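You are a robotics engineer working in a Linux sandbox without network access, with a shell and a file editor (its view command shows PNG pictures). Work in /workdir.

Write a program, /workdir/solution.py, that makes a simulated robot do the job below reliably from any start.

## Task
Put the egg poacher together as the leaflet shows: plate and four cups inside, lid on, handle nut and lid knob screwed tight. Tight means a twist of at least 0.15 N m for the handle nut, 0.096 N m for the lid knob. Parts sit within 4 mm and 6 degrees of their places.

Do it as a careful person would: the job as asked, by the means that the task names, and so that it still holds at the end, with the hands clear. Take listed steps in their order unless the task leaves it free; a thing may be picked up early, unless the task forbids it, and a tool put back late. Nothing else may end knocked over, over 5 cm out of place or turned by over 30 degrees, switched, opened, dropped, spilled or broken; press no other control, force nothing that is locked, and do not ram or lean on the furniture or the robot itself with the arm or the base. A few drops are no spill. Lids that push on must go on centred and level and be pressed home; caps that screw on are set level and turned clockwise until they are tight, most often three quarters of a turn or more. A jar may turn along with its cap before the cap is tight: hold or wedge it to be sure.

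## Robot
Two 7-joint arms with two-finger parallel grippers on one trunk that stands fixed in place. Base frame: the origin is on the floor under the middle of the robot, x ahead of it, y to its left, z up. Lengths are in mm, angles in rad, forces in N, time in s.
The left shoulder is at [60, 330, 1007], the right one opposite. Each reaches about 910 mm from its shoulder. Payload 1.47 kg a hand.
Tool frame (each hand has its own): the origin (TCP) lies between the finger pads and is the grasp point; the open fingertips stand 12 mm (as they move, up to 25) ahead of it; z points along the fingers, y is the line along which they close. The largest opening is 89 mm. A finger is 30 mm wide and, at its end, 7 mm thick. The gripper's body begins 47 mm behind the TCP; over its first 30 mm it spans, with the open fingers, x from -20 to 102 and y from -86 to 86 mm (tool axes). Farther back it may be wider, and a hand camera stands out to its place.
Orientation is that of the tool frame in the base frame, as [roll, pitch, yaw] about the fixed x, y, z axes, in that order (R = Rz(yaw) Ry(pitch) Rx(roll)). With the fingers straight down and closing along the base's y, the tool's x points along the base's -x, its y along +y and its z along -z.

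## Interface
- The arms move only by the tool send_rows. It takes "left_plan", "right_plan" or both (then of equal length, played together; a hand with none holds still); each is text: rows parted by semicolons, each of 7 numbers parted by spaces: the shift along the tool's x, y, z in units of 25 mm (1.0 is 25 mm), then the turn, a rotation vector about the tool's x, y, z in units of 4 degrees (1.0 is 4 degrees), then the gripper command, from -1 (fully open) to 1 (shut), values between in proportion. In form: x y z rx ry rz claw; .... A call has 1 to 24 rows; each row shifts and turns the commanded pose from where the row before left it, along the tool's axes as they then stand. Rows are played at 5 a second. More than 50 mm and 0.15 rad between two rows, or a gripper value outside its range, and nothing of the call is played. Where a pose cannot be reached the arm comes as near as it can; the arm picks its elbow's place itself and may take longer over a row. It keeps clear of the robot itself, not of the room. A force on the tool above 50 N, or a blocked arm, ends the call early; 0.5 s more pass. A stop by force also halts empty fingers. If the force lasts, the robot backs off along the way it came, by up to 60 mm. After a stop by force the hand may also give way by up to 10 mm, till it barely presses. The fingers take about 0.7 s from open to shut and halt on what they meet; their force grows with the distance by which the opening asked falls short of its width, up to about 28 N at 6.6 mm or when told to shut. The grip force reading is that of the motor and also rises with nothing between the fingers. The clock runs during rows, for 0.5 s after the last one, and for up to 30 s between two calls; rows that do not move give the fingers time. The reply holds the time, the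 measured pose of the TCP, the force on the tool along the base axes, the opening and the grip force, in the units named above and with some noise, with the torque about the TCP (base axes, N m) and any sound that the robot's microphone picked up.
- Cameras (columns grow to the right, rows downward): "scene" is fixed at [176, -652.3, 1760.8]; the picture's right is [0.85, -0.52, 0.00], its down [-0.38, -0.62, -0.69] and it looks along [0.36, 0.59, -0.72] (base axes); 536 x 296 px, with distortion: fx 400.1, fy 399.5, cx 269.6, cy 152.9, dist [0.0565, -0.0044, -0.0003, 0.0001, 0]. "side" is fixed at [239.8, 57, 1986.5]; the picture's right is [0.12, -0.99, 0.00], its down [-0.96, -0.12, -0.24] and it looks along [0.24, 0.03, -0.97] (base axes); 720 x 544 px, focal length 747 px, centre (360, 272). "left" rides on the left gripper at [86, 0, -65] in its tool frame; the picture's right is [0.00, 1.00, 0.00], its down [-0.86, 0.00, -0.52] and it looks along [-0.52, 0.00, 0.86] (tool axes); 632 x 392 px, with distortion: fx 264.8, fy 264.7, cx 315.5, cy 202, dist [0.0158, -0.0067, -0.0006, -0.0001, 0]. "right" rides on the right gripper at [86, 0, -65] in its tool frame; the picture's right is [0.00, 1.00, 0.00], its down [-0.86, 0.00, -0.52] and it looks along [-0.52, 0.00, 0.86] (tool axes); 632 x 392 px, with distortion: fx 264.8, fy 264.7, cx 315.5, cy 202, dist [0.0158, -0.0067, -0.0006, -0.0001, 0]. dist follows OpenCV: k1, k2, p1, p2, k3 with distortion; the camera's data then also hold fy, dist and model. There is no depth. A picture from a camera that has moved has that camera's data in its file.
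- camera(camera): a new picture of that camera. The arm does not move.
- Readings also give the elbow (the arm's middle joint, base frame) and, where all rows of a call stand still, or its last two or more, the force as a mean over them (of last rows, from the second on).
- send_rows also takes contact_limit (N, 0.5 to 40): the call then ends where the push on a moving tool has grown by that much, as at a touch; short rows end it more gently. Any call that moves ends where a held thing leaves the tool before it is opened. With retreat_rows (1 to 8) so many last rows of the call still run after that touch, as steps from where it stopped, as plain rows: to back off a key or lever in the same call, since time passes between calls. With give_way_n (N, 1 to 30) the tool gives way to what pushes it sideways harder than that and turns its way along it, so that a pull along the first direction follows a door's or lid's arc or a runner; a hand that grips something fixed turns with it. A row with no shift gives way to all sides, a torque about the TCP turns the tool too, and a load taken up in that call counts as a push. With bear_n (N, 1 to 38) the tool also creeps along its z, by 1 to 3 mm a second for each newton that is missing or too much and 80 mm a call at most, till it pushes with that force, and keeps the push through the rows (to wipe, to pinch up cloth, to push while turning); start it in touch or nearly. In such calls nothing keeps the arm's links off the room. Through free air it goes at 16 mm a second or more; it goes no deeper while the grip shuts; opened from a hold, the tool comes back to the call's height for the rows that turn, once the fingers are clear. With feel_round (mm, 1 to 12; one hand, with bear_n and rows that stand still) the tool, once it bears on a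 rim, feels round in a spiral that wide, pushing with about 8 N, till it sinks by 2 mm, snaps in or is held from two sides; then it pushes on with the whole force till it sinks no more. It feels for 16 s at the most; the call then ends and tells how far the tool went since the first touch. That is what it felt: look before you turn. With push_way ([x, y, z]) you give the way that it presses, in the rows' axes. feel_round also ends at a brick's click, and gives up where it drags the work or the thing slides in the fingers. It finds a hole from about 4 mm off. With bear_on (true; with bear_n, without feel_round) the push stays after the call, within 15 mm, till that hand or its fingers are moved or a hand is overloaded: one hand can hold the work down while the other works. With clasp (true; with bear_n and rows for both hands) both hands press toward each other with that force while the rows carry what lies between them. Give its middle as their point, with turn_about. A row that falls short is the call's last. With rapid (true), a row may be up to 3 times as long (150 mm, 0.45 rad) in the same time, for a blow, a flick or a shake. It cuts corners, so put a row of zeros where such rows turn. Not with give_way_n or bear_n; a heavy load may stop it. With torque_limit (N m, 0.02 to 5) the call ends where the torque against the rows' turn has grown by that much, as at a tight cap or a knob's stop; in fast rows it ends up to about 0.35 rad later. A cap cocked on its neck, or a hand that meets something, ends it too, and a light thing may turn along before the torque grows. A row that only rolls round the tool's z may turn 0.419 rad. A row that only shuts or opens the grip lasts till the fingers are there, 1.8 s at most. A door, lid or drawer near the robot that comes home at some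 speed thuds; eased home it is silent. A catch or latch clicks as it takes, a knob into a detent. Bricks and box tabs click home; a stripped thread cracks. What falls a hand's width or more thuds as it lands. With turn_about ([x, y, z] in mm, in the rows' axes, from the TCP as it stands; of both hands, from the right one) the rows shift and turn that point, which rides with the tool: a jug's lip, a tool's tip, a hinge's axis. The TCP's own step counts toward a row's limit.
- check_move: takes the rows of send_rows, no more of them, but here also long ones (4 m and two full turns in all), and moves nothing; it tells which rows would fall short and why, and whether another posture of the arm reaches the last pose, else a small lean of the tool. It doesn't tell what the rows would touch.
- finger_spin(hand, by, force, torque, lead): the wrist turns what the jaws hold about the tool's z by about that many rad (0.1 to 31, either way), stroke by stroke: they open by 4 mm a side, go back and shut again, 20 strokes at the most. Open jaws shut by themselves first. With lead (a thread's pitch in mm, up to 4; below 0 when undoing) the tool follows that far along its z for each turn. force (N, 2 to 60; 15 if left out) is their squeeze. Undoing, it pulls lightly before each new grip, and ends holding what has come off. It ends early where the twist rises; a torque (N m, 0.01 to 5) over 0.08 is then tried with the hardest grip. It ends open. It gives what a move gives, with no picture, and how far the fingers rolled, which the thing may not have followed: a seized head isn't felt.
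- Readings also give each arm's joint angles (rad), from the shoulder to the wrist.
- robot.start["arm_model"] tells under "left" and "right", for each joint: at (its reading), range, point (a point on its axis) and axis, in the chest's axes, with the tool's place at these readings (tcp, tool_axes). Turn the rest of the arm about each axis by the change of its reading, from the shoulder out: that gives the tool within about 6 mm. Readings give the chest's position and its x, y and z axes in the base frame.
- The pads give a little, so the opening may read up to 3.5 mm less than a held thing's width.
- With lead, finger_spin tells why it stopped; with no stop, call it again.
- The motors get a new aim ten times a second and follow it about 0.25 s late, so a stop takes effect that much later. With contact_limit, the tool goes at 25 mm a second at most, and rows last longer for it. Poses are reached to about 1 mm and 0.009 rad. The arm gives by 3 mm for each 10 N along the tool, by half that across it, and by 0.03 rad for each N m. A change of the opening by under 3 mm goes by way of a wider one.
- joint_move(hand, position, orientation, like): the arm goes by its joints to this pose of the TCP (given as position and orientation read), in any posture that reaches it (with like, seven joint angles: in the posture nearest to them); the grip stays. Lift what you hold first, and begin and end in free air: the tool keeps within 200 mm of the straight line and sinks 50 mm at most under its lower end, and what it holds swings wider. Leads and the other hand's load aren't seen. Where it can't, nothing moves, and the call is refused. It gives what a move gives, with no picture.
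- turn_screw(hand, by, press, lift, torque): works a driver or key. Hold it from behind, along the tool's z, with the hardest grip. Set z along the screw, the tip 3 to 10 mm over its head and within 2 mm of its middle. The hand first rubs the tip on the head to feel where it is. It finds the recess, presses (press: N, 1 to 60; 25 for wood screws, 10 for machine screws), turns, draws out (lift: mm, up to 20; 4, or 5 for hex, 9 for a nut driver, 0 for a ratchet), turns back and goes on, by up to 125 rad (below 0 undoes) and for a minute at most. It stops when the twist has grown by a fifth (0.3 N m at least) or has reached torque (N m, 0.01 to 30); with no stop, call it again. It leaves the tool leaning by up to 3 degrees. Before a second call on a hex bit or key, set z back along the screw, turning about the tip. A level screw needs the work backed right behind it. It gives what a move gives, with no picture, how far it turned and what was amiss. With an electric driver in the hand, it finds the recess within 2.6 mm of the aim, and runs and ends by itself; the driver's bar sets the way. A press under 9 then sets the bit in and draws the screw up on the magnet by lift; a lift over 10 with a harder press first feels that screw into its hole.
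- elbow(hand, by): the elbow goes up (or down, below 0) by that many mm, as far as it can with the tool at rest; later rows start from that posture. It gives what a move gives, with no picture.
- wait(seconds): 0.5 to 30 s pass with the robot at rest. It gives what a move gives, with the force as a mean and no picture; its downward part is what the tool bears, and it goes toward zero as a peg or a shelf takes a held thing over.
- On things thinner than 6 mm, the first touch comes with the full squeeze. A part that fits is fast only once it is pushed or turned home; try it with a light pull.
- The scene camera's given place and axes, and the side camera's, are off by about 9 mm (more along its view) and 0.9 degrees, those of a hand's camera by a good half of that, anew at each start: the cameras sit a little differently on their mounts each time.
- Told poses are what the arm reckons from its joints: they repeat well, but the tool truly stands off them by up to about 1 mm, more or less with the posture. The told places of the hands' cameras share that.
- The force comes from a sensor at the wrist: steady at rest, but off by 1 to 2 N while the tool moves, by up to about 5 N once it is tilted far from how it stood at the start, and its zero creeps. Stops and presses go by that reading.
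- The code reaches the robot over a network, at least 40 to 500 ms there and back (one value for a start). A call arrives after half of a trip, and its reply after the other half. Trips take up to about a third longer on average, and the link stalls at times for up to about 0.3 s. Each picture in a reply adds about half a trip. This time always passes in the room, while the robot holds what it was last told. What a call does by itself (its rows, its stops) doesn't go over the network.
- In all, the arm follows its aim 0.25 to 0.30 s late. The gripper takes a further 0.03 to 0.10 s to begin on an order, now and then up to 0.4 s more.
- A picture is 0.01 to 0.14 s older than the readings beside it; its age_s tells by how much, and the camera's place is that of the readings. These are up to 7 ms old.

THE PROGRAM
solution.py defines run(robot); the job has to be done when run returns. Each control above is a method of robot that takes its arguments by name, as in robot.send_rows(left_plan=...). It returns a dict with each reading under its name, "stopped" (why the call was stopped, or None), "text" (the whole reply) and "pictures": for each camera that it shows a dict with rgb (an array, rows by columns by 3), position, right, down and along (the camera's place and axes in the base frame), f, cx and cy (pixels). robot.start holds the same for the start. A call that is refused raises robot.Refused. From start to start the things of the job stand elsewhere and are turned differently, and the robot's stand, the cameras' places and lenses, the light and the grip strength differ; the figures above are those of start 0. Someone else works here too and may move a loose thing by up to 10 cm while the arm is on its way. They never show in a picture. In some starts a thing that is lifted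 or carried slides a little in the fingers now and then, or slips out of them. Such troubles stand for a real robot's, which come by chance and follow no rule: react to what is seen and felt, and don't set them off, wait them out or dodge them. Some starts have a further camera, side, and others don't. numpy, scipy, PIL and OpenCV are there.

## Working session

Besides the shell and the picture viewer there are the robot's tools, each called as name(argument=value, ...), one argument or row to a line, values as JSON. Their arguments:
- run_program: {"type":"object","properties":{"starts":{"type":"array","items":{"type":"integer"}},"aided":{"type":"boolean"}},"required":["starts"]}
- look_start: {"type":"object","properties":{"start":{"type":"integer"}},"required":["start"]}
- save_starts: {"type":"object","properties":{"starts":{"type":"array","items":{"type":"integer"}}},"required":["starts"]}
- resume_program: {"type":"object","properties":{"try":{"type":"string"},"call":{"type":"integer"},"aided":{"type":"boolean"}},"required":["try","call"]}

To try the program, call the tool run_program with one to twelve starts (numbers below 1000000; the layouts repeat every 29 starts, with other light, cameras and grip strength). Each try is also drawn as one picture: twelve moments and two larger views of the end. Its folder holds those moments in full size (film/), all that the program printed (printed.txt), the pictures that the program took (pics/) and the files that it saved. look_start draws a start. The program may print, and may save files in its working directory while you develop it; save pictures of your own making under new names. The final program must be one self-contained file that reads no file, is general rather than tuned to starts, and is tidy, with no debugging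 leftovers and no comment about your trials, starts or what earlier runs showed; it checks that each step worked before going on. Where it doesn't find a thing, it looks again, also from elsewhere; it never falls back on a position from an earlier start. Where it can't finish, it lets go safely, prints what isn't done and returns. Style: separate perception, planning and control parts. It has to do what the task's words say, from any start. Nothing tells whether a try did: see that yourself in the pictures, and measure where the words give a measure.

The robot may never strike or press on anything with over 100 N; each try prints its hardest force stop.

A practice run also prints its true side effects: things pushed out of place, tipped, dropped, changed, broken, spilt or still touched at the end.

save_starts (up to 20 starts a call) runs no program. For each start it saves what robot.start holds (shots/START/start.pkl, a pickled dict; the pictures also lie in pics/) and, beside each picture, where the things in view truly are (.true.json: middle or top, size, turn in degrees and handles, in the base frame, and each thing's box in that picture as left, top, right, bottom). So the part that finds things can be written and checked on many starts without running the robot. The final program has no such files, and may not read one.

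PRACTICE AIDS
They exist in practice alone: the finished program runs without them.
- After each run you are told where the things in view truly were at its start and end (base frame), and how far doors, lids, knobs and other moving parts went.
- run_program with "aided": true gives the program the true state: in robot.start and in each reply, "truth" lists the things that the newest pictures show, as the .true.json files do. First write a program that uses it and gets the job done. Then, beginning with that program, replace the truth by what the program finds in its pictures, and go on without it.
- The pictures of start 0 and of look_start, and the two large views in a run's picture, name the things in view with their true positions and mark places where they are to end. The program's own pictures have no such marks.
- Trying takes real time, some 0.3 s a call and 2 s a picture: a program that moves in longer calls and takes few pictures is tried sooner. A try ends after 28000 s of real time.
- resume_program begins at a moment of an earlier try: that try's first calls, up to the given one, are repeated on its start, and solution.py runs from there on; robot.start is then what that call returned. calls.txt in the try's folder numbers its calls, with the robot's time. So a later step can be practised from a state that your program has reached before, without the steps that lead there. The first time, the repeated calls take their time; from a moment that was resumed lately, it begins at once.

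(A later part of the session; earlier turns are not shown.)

```bash
cd /workdir/dev; cat parts/00_head.py parts/04_solids.py parts/05_models.py
```

```text
"""Assembles the egg poacher as its leaflet shows, with two arms and their hand cameras."""
import contextlib
import copy
import itertools
from dataclasses import dataclass
from functools import cache, cached_property

import cv2
import numpy as np
from scipy.spatial import cKDTree
from scipy.spatial.transform import Rotation

# ======================================================================================
# Geometry (mm and rad, base frame unless stated)
# ======================================================================================

X, Y, Z = np.eye(3)
DEG = np.pi / 180
SIDES = ("left", "right")


def norm(v):
    return np.linalg.norm(v, axis=-1)


def unit(v):
    v = np.asarray(v, float)
    return v / np.maximum(norm(v), 1e-12)[..., None]


def wrap(angle, period=2 * np.pi):
    return (angle + period / 2) % period - period / 2


def azimuth(v):
    return np.arctan2(v[..., 1], v[..., 0])


def towards(angle):
    """Level unit vector(s) with that azimuth."""
    return np.stack([np.cos(angle), np.sin(angle), np.zeros_like(angle, float)], -1)


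def level_distance(a, b):
    return norm((a - b)[..., :2])


def full_circle(count):
    return np.arange(count) * 2 * np.pi / count


def rotation(vector):
    return cv2.Rodrigues(np.asarray(vector, float))[0]


def rotvec(matrix):
    return Rotation.from_matrix(matrix).as_rotvec()


def swing(a, b):
    """Rotation vector of the shortest turn from direction a to direction b."""
    axis = np.cross(a, b)
    if norm(axis) < 1e-9 and a @ b < 0:
        return unit(np.cross(a, X if abs(a[0]) < 0.9 else Y)) * np.pi
    return unit(axis) * np.arctan2(norm(axis), a @ b)


class Pose:
    """A rigid frame: origin p and axes in the columns of R."""

    def __init__(self, p=(0, 0, 0), R=np.eye(3)):
        self.p, self.R = np.array(p, float), np.array(R, float)

    @classmethod
    def upright(cls, p, yaw=0.0):
        return cls(p, rotation(Z * yaw))

    def __matmul__(self, other):
        if isinstance(other, Pose):
            return Pose(self.p + self.R @ other.p, self.R @ other.R)
        return self.p + np.asarray(other, float) @ self.R.T

    def inverse(self):
        return Pose(-self.p @ self.R, self.R.T)

    def shifted(self, shift):
        return Pose(self.p + shift, self.R)

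    def at_height(self, z):
        return Pose([self.p[0], self.p[1], z], self.R)

    def turned(self, vector, about=None):
        about = self.p if about is None else about
        turn = rotation(vector)
        return Pose(about + turn @ (self.p - about), turn @ self.R)

    def backed(self, distance):
        return self @ Pose(-distance * Z)

    def angle_to(self, other):
        return norm(rotvec(self.R.T @ other.R))

    matrix = property(lambda self: np.block([[self.R, self.p[:, None]], [np.zeros(3), 1]]))
    x = property(lambda self: self.R[:, 0])
    y = property(lambda self: self.R[:, 1])
    z = property(lambda self: self.R[:, 2])
    yaw = property(lambda self: azimuth(self.x))
    tilt = property(lambda self: np.arccos(np.clip(self.R[2, 2], -1, 1)))


def tool_axes(heading, lean=(0, 0, 0)):
    """Fingers down with the camera on the side of `heading`, then leant by a rotation vector."""
    return rotation(lean) @ rotation(Z * heading) @ np.diag([1.0, -1.0, -1.0])


def heading_and_lean(axes):
    lean = swing(-Z, axes[:, 2])
    return azimuth(rotation(-lean) @ axes[:, 0]), lean


def lean_towards(direction, angle):
    """The lean that makes the fingers point that much along a level direction."""
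    return unit(np.cross(-Z, direction)) * angle
# ======================================================================================
# Shapes of the parts and of the hand
# ======================================================================================

class Round:
    """A solid turned about its z from a profile of (radius, z) points that runs anticlockwise."""

    CELL = 0.25

    def __init__(self, *profile, frame=Pose()):
        self.profile, self.frame = np.array(profile, float), frame
        self.normals = unit(np.roll(self.profile, -1, 0) - self.profile)[:, ::-1] * [1, -1]
        self.low = np.array([0, self.profile[:, 1].min() - 1])
        cells = np.int32(np.round((self.profile - self.low) / self.CELL))
        self.section = cv2.erode(cv2.fillPoly(np.zeros(cells.max(0)[::-1] + 3, np.uint8), [cells], 1), None)

    def _radius(self, points):
        return np.hypot(points[..., 0], points[..., 1])

    def _ring(self, radius, spacing):
        """Points round the axis, and the outward direction at each."""
        outward = towards(full_circle(max(12, int(2 * np.pi * radius / spacing))))
        return radius * outward, outward

    def _flanks(self, start, normal, eye):
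        """Directions from the axis (per unit of radius) in which a band of the surface shows an edge."""
        cosine = (normal @ start - normal[1] * eye[2]) / (normal[0] * np.hypot(*eye[:2]) + 1e-9)
        return towards(azimuth(eye) + np.arccos(cosine) * np.array([1, -1])) if abs(cosine) < 1 else []

    def moved(self, motion):
        twin = copy.copy(self)
        twin.frame = motion @ self.frame
        return twin

    def contains(self, points):
        local = self.frame.inverse() @ points
        rows = np.clip((local[..., 2] - self.low[1]) / self.CELL + 0.5, 0, self.section.shape[0] - 1)
        columns = np.minimum(self._radius(local) / self.CELL + 0.5, self.section.shape[1] - 1)
        return self.section[rows.astype(int), columns.astype(int)] > 0

    def edges(self, eye, spacing):
        """Points and tangents of the creases and outlines that face the eye."""
        eye, points, tangents = self.frame.inverse() @ eye, [], []
        for start, end, before, after in zip(self.profile, np.roll(self.profile, -1, 0),
                                             np.roll(self.normals, 1, 0), self.normals):
            if start[0] > 0:
                ring, outward = self._ring(start[0], spacing)
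                ring = ring + start[1] * Z
                first, second = (((n[0] * outward + n[1] * Z) * (eye - ring)).sum(1) > 0 for n in (before, after))
                shown = first | second if before @ after < 0.8 else first ^ second
                points.append(ring[shown])
                tangents.append(outward[shown] @ [Y, -X, Z])
            count = max(1, round(norm(end - start) / spacing))
            for direction in self._flanks(start, after, eye) if start[1] != end[1] and start[0] + end[0] else []:
                a, b = start[0] * direction + start[1] * Z, end[0] * direction + end[1] * Z
                points.append(a + np.outer((np.arange(count) + 0.5) / count, b - a))
                tangents.append(np.tile(unit(b - a), (count, 1)))
        return self.frame @ np.vstack(points), np.vstack(tangents) @ self.frame.R.T

    def surface(self, spacing):
        stations = [np.linspace(a, b, int(norm(b - a) / spacing) + 1, endpoint=False)
                    for a, b in zip(self.profile, np.roll(self.profile, -1, 0))]
        return self.frame @ np.vstack([self._ring(r, spacing)[0] + z * Z for r, z in np.vstack(stations) if r > 0])


class Square(Round):
    """The same with a rectangular section: the radius is its half length, times `aspect` its half width."""

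    def __init__(self, *profile, frame=Pose(), aspect=1.0):
        super().__init__(*profile, frame=frame)
        self.corners = np.array([(1, -aspect, 0), (1, aspect, 0), (-1, aspect, 0), (-1, -aspect, 0)])

    def _radius(self, points):
        return np.maximum(abs(points[..., 0]), abs(points[..., 1]) / self.corners[1, 1])

    def _ring(self, radius, spacing):
        sides = []
        for a, b in zip(radius * self.corners, radius * np.roll(self.corners, -1, 0)):
            count = max(2, round(norm(b - a) / spacing))
            sides.append(a + np.outer((np.arange(count) + 0.5) / count, b - a))
        return np.vstack(sides), np.repeat([X, Y, -X, -Y], [len(side) for side in sides], 0)

    def _flanks(self, start, normal, eye):
        return self.corners


def block(x, half_width, z):
    """A box over the spans x and z, centred on y = 0."""
    half = (x[1] - x[0]) / 2
    return Square((0, z[0]), (half, z[0]), (half, z[1]), (0, z[1]),
                  frame=Pose((x[0] + half, 0, 0)), aspect=half_width / half)


def hole_rim(radius, centre):
    return Round((radius, -0.01), (radius + 0.01, 0), (radius, 0.01), frame=Pose(centre))


class Shape:
    """A union of solids; its edges are sampled every `spacing` mm."""

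    def __init__(self, spacing, *solids):
        self.spacing, self.solids = spacing, solids
        self.surface = np.vstack([solid.surface(1.7 * spacing) for solid in solids])
        self.box = np.array([self.surface.min(0), self.surface.max(0)])
        self.middle, self.span = self.box.mean(0), norm(self.box[1] - self.box[0])

    def contains(self, points):
        return np.any([solid.contains(points) for solid in self.solids], 0)

    def edges(self, eye):
        """Points and tangents of the edges that are in plain sight of the eye (own frame)."""
        points, tangents = (np.vstack(v) for v in zip(*(s.edges(eye, self.spacing) for s in self.solids)))
        sight = points[:, None] + np.geomspace(1.2, self.span, 32)[:, None] * unit(eye - points)[:, None]
        free = ~self.contains(sight).any(1)
        return points[free], tangents[free]


@dataclass(frozen=True)
class Hold:
    """A place to pinch a part, from so many sides round its axis; the fingertips go `depth` past its centre."""

    centre: tuple
    width: float
    depth: float
    sides: int = 24
    squeeze: float = 90.0
    for_fitting: bool = True


class Part(Shape):
    """A piece of the poacher, in a frame whose z is up once it is fitted.

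    `body` is round about `axis`, and the `features` on it repeat every `period`. Seen from above,
    its plainest outline lies at the height `outline` and it has the `colour` that this measure
    picks out. `tilts` lists how it may lie: (degrees from upright, in how many directions).
    """

    def __init__(self, name, spacing, body, *features, outline, tilts, holds=(), colour=None,
                 axis=Z, period=2 * np.pi):
        super().__init__(spacing, body, *features)
        self.body = Shape(spacing, body)
        self.features = Shape(spacing, *features) if features else None
        self.name, self.outline, self.tilts, self.holds = name, outline, tilts, holds
        self.colour, self.axis, self.period = colour, axis, period
def warmth(rgb):
    """Above 0.2 on wood, below 0 on the blue board."""
    return (rgb[..., 0] - rgb[..., 2]) / (rgb[..., 0] + rgb[..., 2] + 10)


def tint(rgb):
    """About zero on both the counter and the board, above zero on yellow, below it on red-brown."""
    unclipped = np.clip((252 - rgb[..., 0]) / 12, 0, 1)
    return unclipped * (np.log(rgb + 6) @ np.float32([-1.7, 2.7, -1.0]))


def yellowness(rgb):
    return np.clip(tint(rgb) / 0.6, 0, 1)


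def brownness(rgb):
    return np.clip(1 - abs(tint(rgb) + 0.4) / 0.4, 0, 1)


def blackness(rgb):
    return np.clip(1 - abs(warmth(rgb)) / 0.4, 0, 1) * np.clip(1.3 - rgb.mean(-1) / 130, 0, 1)


USUAL_BOARD_HEIGHT, BOARD_THICKNESS, BOARD_BEVEL = 750.0, 10.0, 1.6
COUNTER_FRONT = 250.0
BOARD_HALF = np.array([150.0, 420.0])
BOARD_RIBS = [Shape(2, block((-114, -76), 5, (0, 12)).moved(Pose(y * Y))) for y in (-215, -345)]
LEAFLET = Shape(8, block((0, 300), 210, (-2, 0)).moved(Pose(R=rotation(-60 * DEG * Y))))

PAN_STUD, THREAD_PITCH = 128 * X, 1.0
PLATE_HOLES = [Pose.upright(49 * towards(angle), angle) for angle in full_circle(4) + 45 * DEG]

PAN = Part("pan", 3,
           Round((0, 0), (83, 0), (83, 46), (90, 46), (90.4, 75), (86.2, 75), (86.2, 49.5), (80, 49.5), (80, 4), (0, 4)),
           block((90, 141), 11.2, (58, 62)), block((122, 134), 6, (62, 74.6)),
           Round((0, 74.6), (3, 74.6), (3, 92), (0, 92), frame=Pose(PAN_STUD)),
           outline=75, tilts=[(0, 1)], holds=[Hold((0, 87.6, 68), 5.6, 8)])
HANDLE = Part("handle", 2,
              Round((0, 38), (8.3, 38), (11.7, 46), (11.7, 160), (7.8, 168), (0, 168),
                    frame=Pose(R=rotation(90 * DEG * Y))),
              Square((8, -7.5), (12.9, -7.5), (12.9, 7.5), (6.45, 7.5), (6.15, -5.5)), block((12.9, 38), 7.8, (-4.2, 4.2)),
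              outline=0, tilts=[(0, 2)], colour=brownness, axis=X,
              holds=[Hold((0, 0, 0), 26, 6, sides=2), Hold((95, 0, 0), 23.4, 8, for_fitting=False),
                     Hold((135, 0, 0), 23.4, 8, for_fitting=False)])
NUT = Part("handle nut", 1.5, Round((2.75, 0), (7.5, 0), (7.5, 5), (11.2, 6), (11.2, 14.8), (2.75, 14.8)),
           outline=13, tilts=[(0, 1), (58, 20), (180, 1)], colour=yellowness,
           holds=[Hold((0, 0, 10.5), 22.4, 5.5), Hold((0, 0, 2), 15, 2.5, for_fitting=False)])
PLATE = Part("plate", 3.5, Round((0, 0), (85, 0), (85, 2), (6.8, 2), (6.4, 22.5), (0, 22.5)),
             *[hole_rim(25.7, hole.p + 2 * Z) for hole in PLATE_HOLES],
             outline=2, tilts=[(0, 1), (4.5, 8)], period=np.pi / 2, holds=[Hold((0, 0, 14), 14, 9)])
CUP = Part("cup", 2.5, Round((0, 0), (17.5, 0), (23.5, 25.5), (29.5, 25.5), (29.5, 28.4), (22.2, 28.4), (15.5, 2), (0, 2)),
           block((24.3, 27.5), 8.5, (28.4, 46)),
           outline=26, tilts=[(0, 1), (20, 12), (69, 30), (162, 12)], colour=yellowness,
           holds=[Hold((0, 0, 27), 57.6, 4, squeeze=6), Hold((0, 0, 8), 39, 5, for_fitting=False)])
LID = Part("lid", 3, Round((0, 0), (83, 0), (83, 7), (90.6, 7), (90.6, 9.7), (82.1, 9.9), (81, 8), (80, 10.3), (11, 25), (10.6, 39.3),
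                           (3, 39.3), (3, 52), (0, 52)),
           outline=9, tilts=[(0, 1), (4.5, 8)], holds=[Hold((0, 0, 34), 22, 6)])
KNOB = Part("lid knob", 2, Round((0, 12), (3.2, 12), (3.2, 0), (11, 0), (11, 14), (18.9, 17), (18.9, 25.5), (10, 29.3), (0, 30)),
            outline=23, tilts=[(0, 1), (65, 24), (180, 1)], colour=blackness,
            holds=[Hold((0, 0, 21.5), 37.4, 7.5), Hold((0, 0, 5), 22, 5, for_fitting=False)])
```

```bash
cd /workdir/dev; cat parts/06_hand.py parts/07_steps.py parts/10_view.py parts/11_fit.py
```

```text
CAMERA_ON_TOOL = Pose((86, 0, -65), rotation(-31.14 * DEG * Y) @ rotation(90 * DEG * Z))
FINGER_OFFSET = np.array([0, 0.4, 0])
OPEN_FINGER_EDGES = np.array([[(-14.8, 44.45, 5), (-14.8, 44.45, -16)], [(10, 44.45, 11), (-10, 44.45, 11)],
                              [(16, 51.05, 7), (16, 51.05, -3)], [(14, 50, 11.7), (14, 47, 11.7)]])


def tip_reach(opening):
    """How far the fingertips stand ahead of the TCP; they swing on 55 mm links."""
    return np.sqrt(55.0 ** 2 - (opening / 2 - 8.1) ** 2) - 29.5


def finger_outlines(opening):
    """Corner points (tool frame) of convex pieces that cover the fingers in a hand camera's picture."""
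    tip, pieces = tip_reach(opening), []
    for sign in (1, -1):
        for stations in (((0, 0, 8), (34, 0, 13)), ((32, -1, 13), (38, -4, 25), (60, -22, 30))):
            pieces.append(np.array([(x, sign * (opening / 2 + y), tip - back)
                                    for back, *span in stations for y in span for x in (-16, 16)]))
    return pieces


@cache
def hand_boxes(width, opening):
    """Boxes (tool frame) round all that the hand sweeps as it comes in at that opening and shuts to that width."""
    tip, half = tip_reach(width), opening / 2
    fingers = [[(-15, width / 2, -50), (15, half + 7, tip)], [(-17, width / 2, -50), (17, half + 16, tip - 8)]]
    mirrored = [[(low[0], -high[1], low[2]), (high[0], -low[1], high[2])] for low, high in fingers]
    behind = [[(back, -wide, end), (front, wide, start)] for back, front, wide, start, end in (
        (-17, 17, half + 28, tip - 43, -80), (-10, 10, half + 42, tip - 54, -90), (-10, 10, 54 + 0.72 * half, tip - 61, -100),
        (-26, 36, 53, -46, -150), (-59, 0, 20, -77, -120), (36, 110, 15, -62, -125), (-42, 42, 52, -100, -280))]
    return np.array(fingers + mirrored + behind, float)


def box_points(boxes, per_edge=2):
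    """A lattice of points through each box; just the corners by default."""
    shares = np.indices((per_edge,) * 3).reshape(3, -1).T / (per_edge - 1)
    return (boxes[:, :1] + shares * (boxes[:, 1:] - boxes[:, :1])).reshape(-1, 3)


def any_within(points, boxes, margin):
    low, high = boxes[:, 0] - margin, boxes[:, 1] + margin
    points = points[((points > low.min(0)) & (points < high.max(0))).all(1)]
    return any(((points > a) & (points < b)).all(1).any() for a, b in zip(low, high))
@dataclass(frozen=True)
class Step:
    """A step of the leaflet: a part goes straight down onto one of the seats on its host.

    It may first touch `entry` above the seat, and is on its way in once it is within `slack` of
    it; `push` is the most force that this takes. A part with a `thread` is then screwed down
    by that length and tightened with the `twist` (N m). Its host is kept from turning along
    by a `press` (N) on the part, or is `steadied` by the other hand.
    """

    part: Part
    host: Part
    seats: tuple
    entry: float
    slack: float
    push: float
    thread: float = 0.0
    twist: float = 0.0
    press: float = 0.0
    steadied: bool = False

    hover = property(lambda self: self.entry + 10)

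    def free_seats(self, scene):
        host = scene.the(self.host)
        taken = [thing.local.p for thing in scene.all(self.part) if thing.host is host]
        return [host.pose @ seat for seat in self.seats if all(norm(seat.p - place) > 20 for place in taken)]

    def nearest_seat(self, local):
        return min(self.seats, key=lambda seat: level_distance(local.p, seat.p) + 10 * local.angle_to(seat))

    def misfit(self, local):
        """How far a pose in the host's frame is beside and above the nearest seat, and turned from it."""
        seat = self.nearest_seat(local)
        return level_distance(local.p, seat.p), local.p[2] - seat.p[2], local.angle_to(seat) if self.part.features else local.tilt


def seats_round(point, count):
    return tuple(Pose.upright(point, yaw) for yaw in full_circle(count))


SAGGING = (HANDLE, NUT)
HANDLE_STEP = Step(HANDLE, PAN, (Pose(PAN_STUD + 69.5 * Z),), entry=30, slack=4, push=6)
STEPS = [HANDLE_STEP,
         Step(NUT, PAN, seats_round(PAN_STUD + 77.5 * Z, 12), entry=14.5, slack=10, push=3, thread=6.5, twist=0.18, steadied=True),
         Step(PLATE, PAN, seats_round(49.5 * Z, 4), entry=26, slack=4, push=4),
         Step(CUP, PLATE, tuple(hole.shifted(-23 * Z) for hole in PLATE_HOLES), entry=25, slack=9, push=3),
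         Step(LID, PAN, seats_round(68 * Z, 12), entry=8, slack=3.5, push=6),
         Step(KNOB, LID, seats_round(40 * Z, 12), entry=12, slack=7.5, push=3, thread=3, twist=0.135, press=13)]
# ======================================================================================
# Perception
# ======================================================================================

def pose_from(change):
    return Pose(change[:3], rotation(change[3:6]))


class View:
    """A hand camera's picture with the place it was taken from."""

    def __init__(self, picture, opening, mount=np.zeros(6)):
        self.rgb = cv2.GaussianBlur(picture["rgb"].astype(np.float32), (0, 0), 0.7)
        self.focal = np.array([picture["f"], picture.get("fy", picture["f"])])
        self.centre = np.array([picture["cx"], picture["cy"]])
        self.distortion = np.array(picture.get("dist", np.zeros(5)), float)
        axes = np.array([picture["right"], picture["down"], picture["along"]]).T
        self.told = Pose(picture["position"], Rotation.from_matrix(axes).as_matrix())
        self.tool, self.opening = self.told @ CAMERA_ON_TOOL.inverse(), opening
        self.screen, self._fields = None, {}
        self.remount(mount)

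    def remount(self, mount):
        """Applies the camera's measured offset from its told place."""
        self.camera = self.told @ pose_from(mount)
        self.clear = np.ones(self.rgb.shape[:2], np.uint8)
        for corners in finger_outlines(self.opening):
            cv2.fillConvexPoly(self.clear, cv2.convexHull(np.int32(self.project(self.tool @ corners))), 0)
        self.clear = cv2.erode(self.clear, np.ones((7, 7), np.uint8), borderValue=0)

    def project(self, points, camera=None):
        camera = camera or self.camera
        local = (points - camera.p) @ camera.R
        x, y = np.moveaxis(np.clip(local[..., :2] / np.maximum(local[..., 2:], 1), -1.6, 1.6), -1, 0)
        k1, k2, p1, p2, k3 = self.distortion
        r2 = x * x + y * y
        gain = 1 + r2 * (k1 + r2 * (k2 + r2 * k3))
        return self.centre + self.focal * np.stack([x * gain + 2 * p1 * x * y + p2 * (r2 + 2 * x * x),
                                                    y * gain + 2 * p2 * x * y + p1 * (r2 + 2 * y * y)], -1)

    def sample(self, image, pixels):
        """Values at pixel positions; zero outside the picture."""
        grid = np.float32(pixels).reshape(len(pixels), -1, 2)
        return cv2.remap(image, grid, None, cv2.INTER_LINEAR).reshape(pixels.shape[:-1] + image.shape[2:])

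    def shows(self, pixels):
        return self.sample(self.clear, pixels) > 0

    def behind(self, screen):
        """The same view, knowing what stands in the way."""
        twin = copy.copy(self)
        twin.screen = screen
        return twin

    def sees(self, points):
        hidden = self.screen.hides(points, self.camera.p) if self.screen else np.False_
        return self.shows(self.project(points)) & ~hidden

    def across(self, points, tangents):
        """The pixels of edge points, and the picture's unit normals to the edge there."""
        pixels = self.project(points)
        along = unit(self.project(points + 0.5 * tangents) - pixels)
        return pixels, along[..., ::-1] * [1, -1]

    def profiles(self, pixels, normals, offsets):
        """Colours along the normals, averaged over three pixels of the edge."""
        line = pixels[:, None] + offsets[:, None] * normals[:, None]
        along = normals[:, None, ::-1] * [-1, 1]
        return sum(self.sample(self.rgb, line + k * along) for k in (-1, 0, 1)) / 3

    def edge_field(self, blur):
        if blur not in self._fields:
            self._fields[blur] = widened(self.edge_field(0), blur) if blur else thin_edges(self.rgb)
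        return self._fields[blur]


def thin_edges(rgb):
    """Edges of any contrast, as vectors of twice their normal's angle."""
    root = np.sqrt(rgb + 10)
    du, dv = (cv2.Sobel(root, -1, *order) / 8 for order in ((1, 0), (0, 1)))
    uu, vv, uv = ((a * b).sum(2) for a, b in ((du, du), (dv, dv), (du, dv)))
    power = uu + vv
    crest = power / (cv2.dilate(power, np.ones((3, 3))) + 1e-9)
    weight = crest / (power + 0.01 + 4 * np.median(np.append(power[power > 0], 0)))
    return np.float32(np.dstack([(uu - vv) * weight, 2 * uv * weight]))


def widened(field, blur):
    return cv2.GaussianBlur(field, (0, 0), blur) * np.float32(np.hypot(1, blur))


def doubled(normals):
    return np.float32(np.stack([normals[:, 0] ** 2 - normals[:, 1] ** 2, 2 * normals.prod(1)], -1))


def refined_peaks(values, index):
    """The sub-sample place of each row's peak at that index."""
    rows, index = np.arange(len(values)), np.clip(index, 1, values.shape[1] - 2)
    before, at, after = (values[rows, index + k] for k in (-1, 0, 1))
    return index + np.clip(0.5 * (after - before) / np.maximum(2 * at - before - after, 1e-6), -1, 1)


class Grid:
    """A level raster; its rows run along x."""

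    def __init__(self, low, high, step):
        self.xy = np.stack(np.meshgrid(*(np.arange(a, b + 1e-6, step) for a, b in zip(low[:2], high[:2])), indexing="ij"), -1)

    def points(self, z=0.0):
        return np.dstack([self.xy, np.broadcast_to(z, self.xy.shape[:2])])

    def average(self, views, measure, z):
        """The mean over the views of a measure of what they show at that height (channels last)."""
        total, count = 0.0, 0.3
        for view in views:
            pixels = view.project(self.points(z))
            shown = view.shows(pixels)[..., None]
            total, count = total + shown * np.atleast_3d(measure(view.sample(view.rgb, pixels))), count + shown
        return np.float32(total / count)


def correlate(image, template):
    return sum(cv2.filter2D(image[..., k].copy(), -1, np.float32(layer), borderType=cv2.BORDER_CONSTANT)
               for k, layer in enumerate(np.moveaxis(np.atleast_3d(template), 2, 0)))


def find_board(views):
    """Rough pose of the board's top: the place where blue fills its outline and wood borders it."""
    grid, window = Grid((200, -900), (1150, 900), 6), Grid((-510, -510), (510, 510), 6).points()
    blue = grid.average(views, lambda rgb: 1.0 * (warmth(rgb) < -0.03) - (warmth(rgb) > 0.2), USUAL_BOARD_HEIGHT)
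    best = (-np.inf, None)
    for yaw in np.arange(-90, 90, 2) * DEG:
        outside = (abs(window @ rotation(Z * yaw))[..., :2] - BOARD_HALF).max(-1)
        fits = correlate(blue, np.sign(-outside) * (abs(outside) < 36))
        if fits.max() > best[0]:
            best = (fits.max(), Pose.upright(grid.points(USUAL_BOARD_HEIGHT).reshape(-1, 3)[fits.argmax()], yaw))
    return best[1]


def board_edges(view, board, reach):
    """Points of the board's top edge (its own frame), with the pixel and normal of the step to wood."""
    points, outward = [], []
    for axis, sign in itertools.product((0, 1), (1, -1)):
        run = np.arange(20 - BOARD_HALF[1 - axis], BOARD_HALF[1 - axis] - 20, 5)
        points += [sign * BOARD_HALF[axis] * np.eye(3)[axis] + np.outer(run, np.eye(3)[1 - axis])]
        outward += [np.tile(sign * np.eye(3)[axis], (len(run), 1))]
    points, outward = np.vstack(points), np.vstack(outward) @ board.R.T
    pixels, normals = view.across(board @ points, np.cross(outward, Z))
    offsets = np.arange(-reach - 4, reach + 4.1, 0.5)
    colours = view.profiles(pixels, normals, offsets)
    blueness = colours[..., 2] - 0.45 * colours[..., 0]
    step = blueness[:, 7:-9] - blueness[:, 9:-7]
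    index, rows = step.argmax(1), np.arange(len(step))
    found = pixels + (0.5 * refined_peaks(step, index) - reach)[:, None] * normals
    good = (view.shows(found) & (warmth(colours[rows, index]) < 0) & (warmth(colours[rows, index + 16]) > 0.2)
            & (((view.camera.p - board @ points) * outward).sum(1) < 0))
    return points[good], found[good], normals[good]


def finger_edges(view, reach):
    """Points of the open fingers' outline (tool frame), with the pixel and normal of the edge seen."""
    lines = np.array([line * [1, sign, 1] + FINGER_OFFSET for line in OPEN_FINGER_EDGES for sign in (1, -1)])
    points = np.linspace(lines[:, 0], lines[:, 1], 8).reshape(-1, 3)
    tangents = np.tile(unit(lines[:, 1] - lines[:, 0]), (8, 1))
    pixels, normals = view.across(view.tool @ points, tangents @ view.tool.R.T)
    colours = view.profiles(pixels, normals, np.arange(-reach - 0.5, reach + 0.6, 0.5))
    step = norm(colours[:, 2:] - colours[:, :-2])
    found = pixels + (0.5 * refined_peaks(step, step.argmax(1)) - reach)[:, None] * normals
    good = (step.max(1) > 12) & (pixels[:, 1] < len(view.rgb) - reach - 3)
    return points[good], found[good], normals[good]


def calibrate(views, board):
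    """One camera's offset on its mount, the board's pose and the pixel misses that remain.

    The views differ in heading only, which ties the camera to the tool's axis; the open
    fingers tie it along that axis.
    """
    spread = np.array([6, 6, 6, 0.01, 0.01, 0.01, 30, 30, 30, 0.003, 0.003, 0.05])
    guess = np.zeros(12)
    for board_reach, finger_reach in ((24, 0), (10, 0), (5, 30), (4, 10), (3, 3)):
        on_board = [board_edges(view, board @ pose_from(guess[6:]), board_reach) for view in views]
        on_fingers = [finger_edges(view, finger_reach) for view in views if finger_reach]

        def misses(x):
            frames = [board @ pose_from(x[6:])] * len(views) + [view.tool for view in views]
            return np.concatenate([
                ((view.project(frame @ points, view.told @ pose_from(x)) - found) * normals).sum(1)
                for view, frame, (points, found, normals) in zip(2 * views, frames, on_board + on_fingers)])

        guess = robust_solution(misses, guess, spread, max(board_reach, finger_reach) / 8)
        for view in views:
            view.remount(guess[:6])
    return guess[:6], (board @ pose_from(guess[6:])).shifted(BOARD_BEVEL * Z), misses(guess)


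def robust_solution(misses, guess, spread, scale, rounds=4):
    """Gauss-Newton on pixel misses with outliers played down, and a prior of that spread about zero."""
    for _ in range(rounds):
        miss = misses(guess)
        slopes = np.array([misses(guess + 1e-3 * d) - miss for d in np.diag(spread)]) / 1e-3
        weighted = slopes / (1 + (miss / scale) ** 2)
        guess = guess - spread * np.linalg.solve(weighted @ slopes.T + np.eye(len(guess)),
                                                 weighted @ miss + guess / spread)
    return guess
CHANCE_MATCH = 0.12


def edge_scores(view, points, tangents, shifts, blur):
    """How well edge points lie on the picture's edges, for each set of pixel shifts; 1 at best."""
    pixels, normals = view.across(points, tangents)
    return np.einsum("hnk,nk->hn", view.sample(view.edge_field(blur), np.float32(pixels) + shifts), doubled(normals))


def visible_edges(views, shape, pose):
    """For each view that shows some of the shape's edges: the view, their points and their tangents."""
    for view in views:
        points, tangents = shape.edges(pose.inverse() @ view.camera.p)
        shown = view.sees(pose @ points) if len(points) else []
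        if sum(shown) > 3:
            yield view, pose @ points[shown], tangents[shown] @ pose.R.T


def match(views, shape, pose, blur=0):
    """The share of the shape's edge points that the views show at that pose, and how many there are."""
    scores = [edge_scores(*seen, np.zeros((1, 1, 2)), blur)[0] for seen in visible_edges(views, shape, pose)]
    count = sum(len(s) for s in scores) + 10
    return sum(s.sum() for s in scores) / count, count


def evidence(score, count):
    """How many more edge points are matched than by chance."""
    return (score - CHANCE_MATCH) * count


def nearest_edges(view, points, tangents, reach):
    """Which edge points have an edge of the picture near them, with its pixel and normal."""
    pixels, normals = view.across(points, tangents)
    offsets = np.arange(-reach - 0.5, reach + 0.6, 0.5)
    colours = view.profiles(pixels, normals, offsets)
    step = norm(colours[:, 2:] - colours[:, :-2])
    peaks = np.zeros_like(step)
    peaks[:, 1:-1] = step[:, 1:-1] * (step[:, 1:-1] >= np.maximum(step[:, 2:], step[:, :-2]))
    index = (np.sqrt(peaks) / (1 + (offsets[1:-1] / (0.6 * reach)) ** 2)).argmax(1)
    good = peaks[np.arange(len(index)), index] > 4
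    found = pixels + (0.5 * refined_peaks(step, index) - reach)[:, None] * normals
    return points[good], found[good], normals[good]


class Fit:
    """Fits a shape to the edges in some views, starting from a guessed pose.

    `spread` tells how unsure the guess is: three shifts (mm) and three turns (degrees) along
    and about the axes of `frame`, which is by default level and at the shape's middle.
    """

    def __init__(self, views, shape, guess, spread, frame=None):
        self.views, self.shape, self.guess = views, shape, guess
        self.frame = frame or Pose(guess @ shape.middle)
        self.spread = np.maximum(spread, 0.01) * np.repeat([1, DEG], 3)
        self.change = np.zeros(6)
        self.score, self.count = 0.0, 0

    def _motion(self, change):
        return self.frame @ pose_from(change) @ self.frame.inverse()

    pose = property(lambda self: self._motion(self.change) @ self.guess)
    evidence = property(lambda self: evidence(self.score, self.count))

    def _take_best(self, steps, blur):
        """Makes the best of these changes, and gives them all, ranked."""
        total, self.count = np.zeros(len(steps)), 10
        undo = self._motion(self.change).inverse()
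        nudges = [self._motion(self.change + 1e-3 * d) @ undo for d in np.eye(6)]
        for view, points, tangents in visible_edges(self.views, self.shape, self.pose):
            slopes = np.array([view.project(nudge @ points) for nudge in nudges]) - view.project(points)
            shifts = np.tensordot(np.float32(steps), np.float32(slopes / 1e-3), 1)
            total += edge_scores(view, points, tangents, shifts, blur).sum(1)
            self.count += len(points)
        order = np.argsort(0.002 * (((self.change + steps) / self.spread) ** 2).sum(1) - total / self.count)
        self.change, self.score = self.change + steps[order[0]], total[order[0]] / self.count
        return steps[order]

    def scan(self, axes=(0, 1), blur=1, count=25):
        """Tries a lattice of changes in those components, out to twice their spread."""
        steps = np.zeros((count ** len(axes), 6))
        steps[:, axes] = list(itertools.product(np.linspace(-2, 2, count), repeat=len(axes)))
        self._take_best(steps * self.spread, blur)
        return self

    def search(self, blurs=(2, 1, 1, 0), tries=400):
        """Tries random changes, ever closer round the best ones and on ever sharper edges."""
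        random, factor = np.random.default_rng(0), np.diag(self.spread)
        for blur in blurs:
            steps = random.standard_normal((tries, 6)) @ factor.T
            steps[0] = 0
            best = self._take_best(steps, blur)[:tries // 16]
            best = (best - best[0]) / self.spread
            factor = self.spread[:, None] * np.linalg.cholesky(0.6 * best.T @ best / len(best) + 1e-3 * np.eye(6))
        return self

    def polish(self, reaches=(2.5, 2.0)):
        """Draws the shape onto the nearest edges, to a fraction of a pixel."""
        for reach in reaches:
            undo = self._motion(self.change).inverse()
            seen = [(view, *nearest_edges(view, points, tangents, reach))
                    for view, points, tangents in visible_edges(self.views, self.shape, self.pose)]

            def misses(change):
                motion = self._motion(change) @ undo
                return np.concatenate([np.zeros(0)] + [((view.project(motion @ points) - found) * normals).sum(1)
                                                       for view, points, found, normals in seen]) / 2

            self.change = robust_solution(misses, self.change, self.spread, reach / 8, rounds=3)
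        self.score, self.count = match(self.views, self.shape, self.pose)
        return self
```

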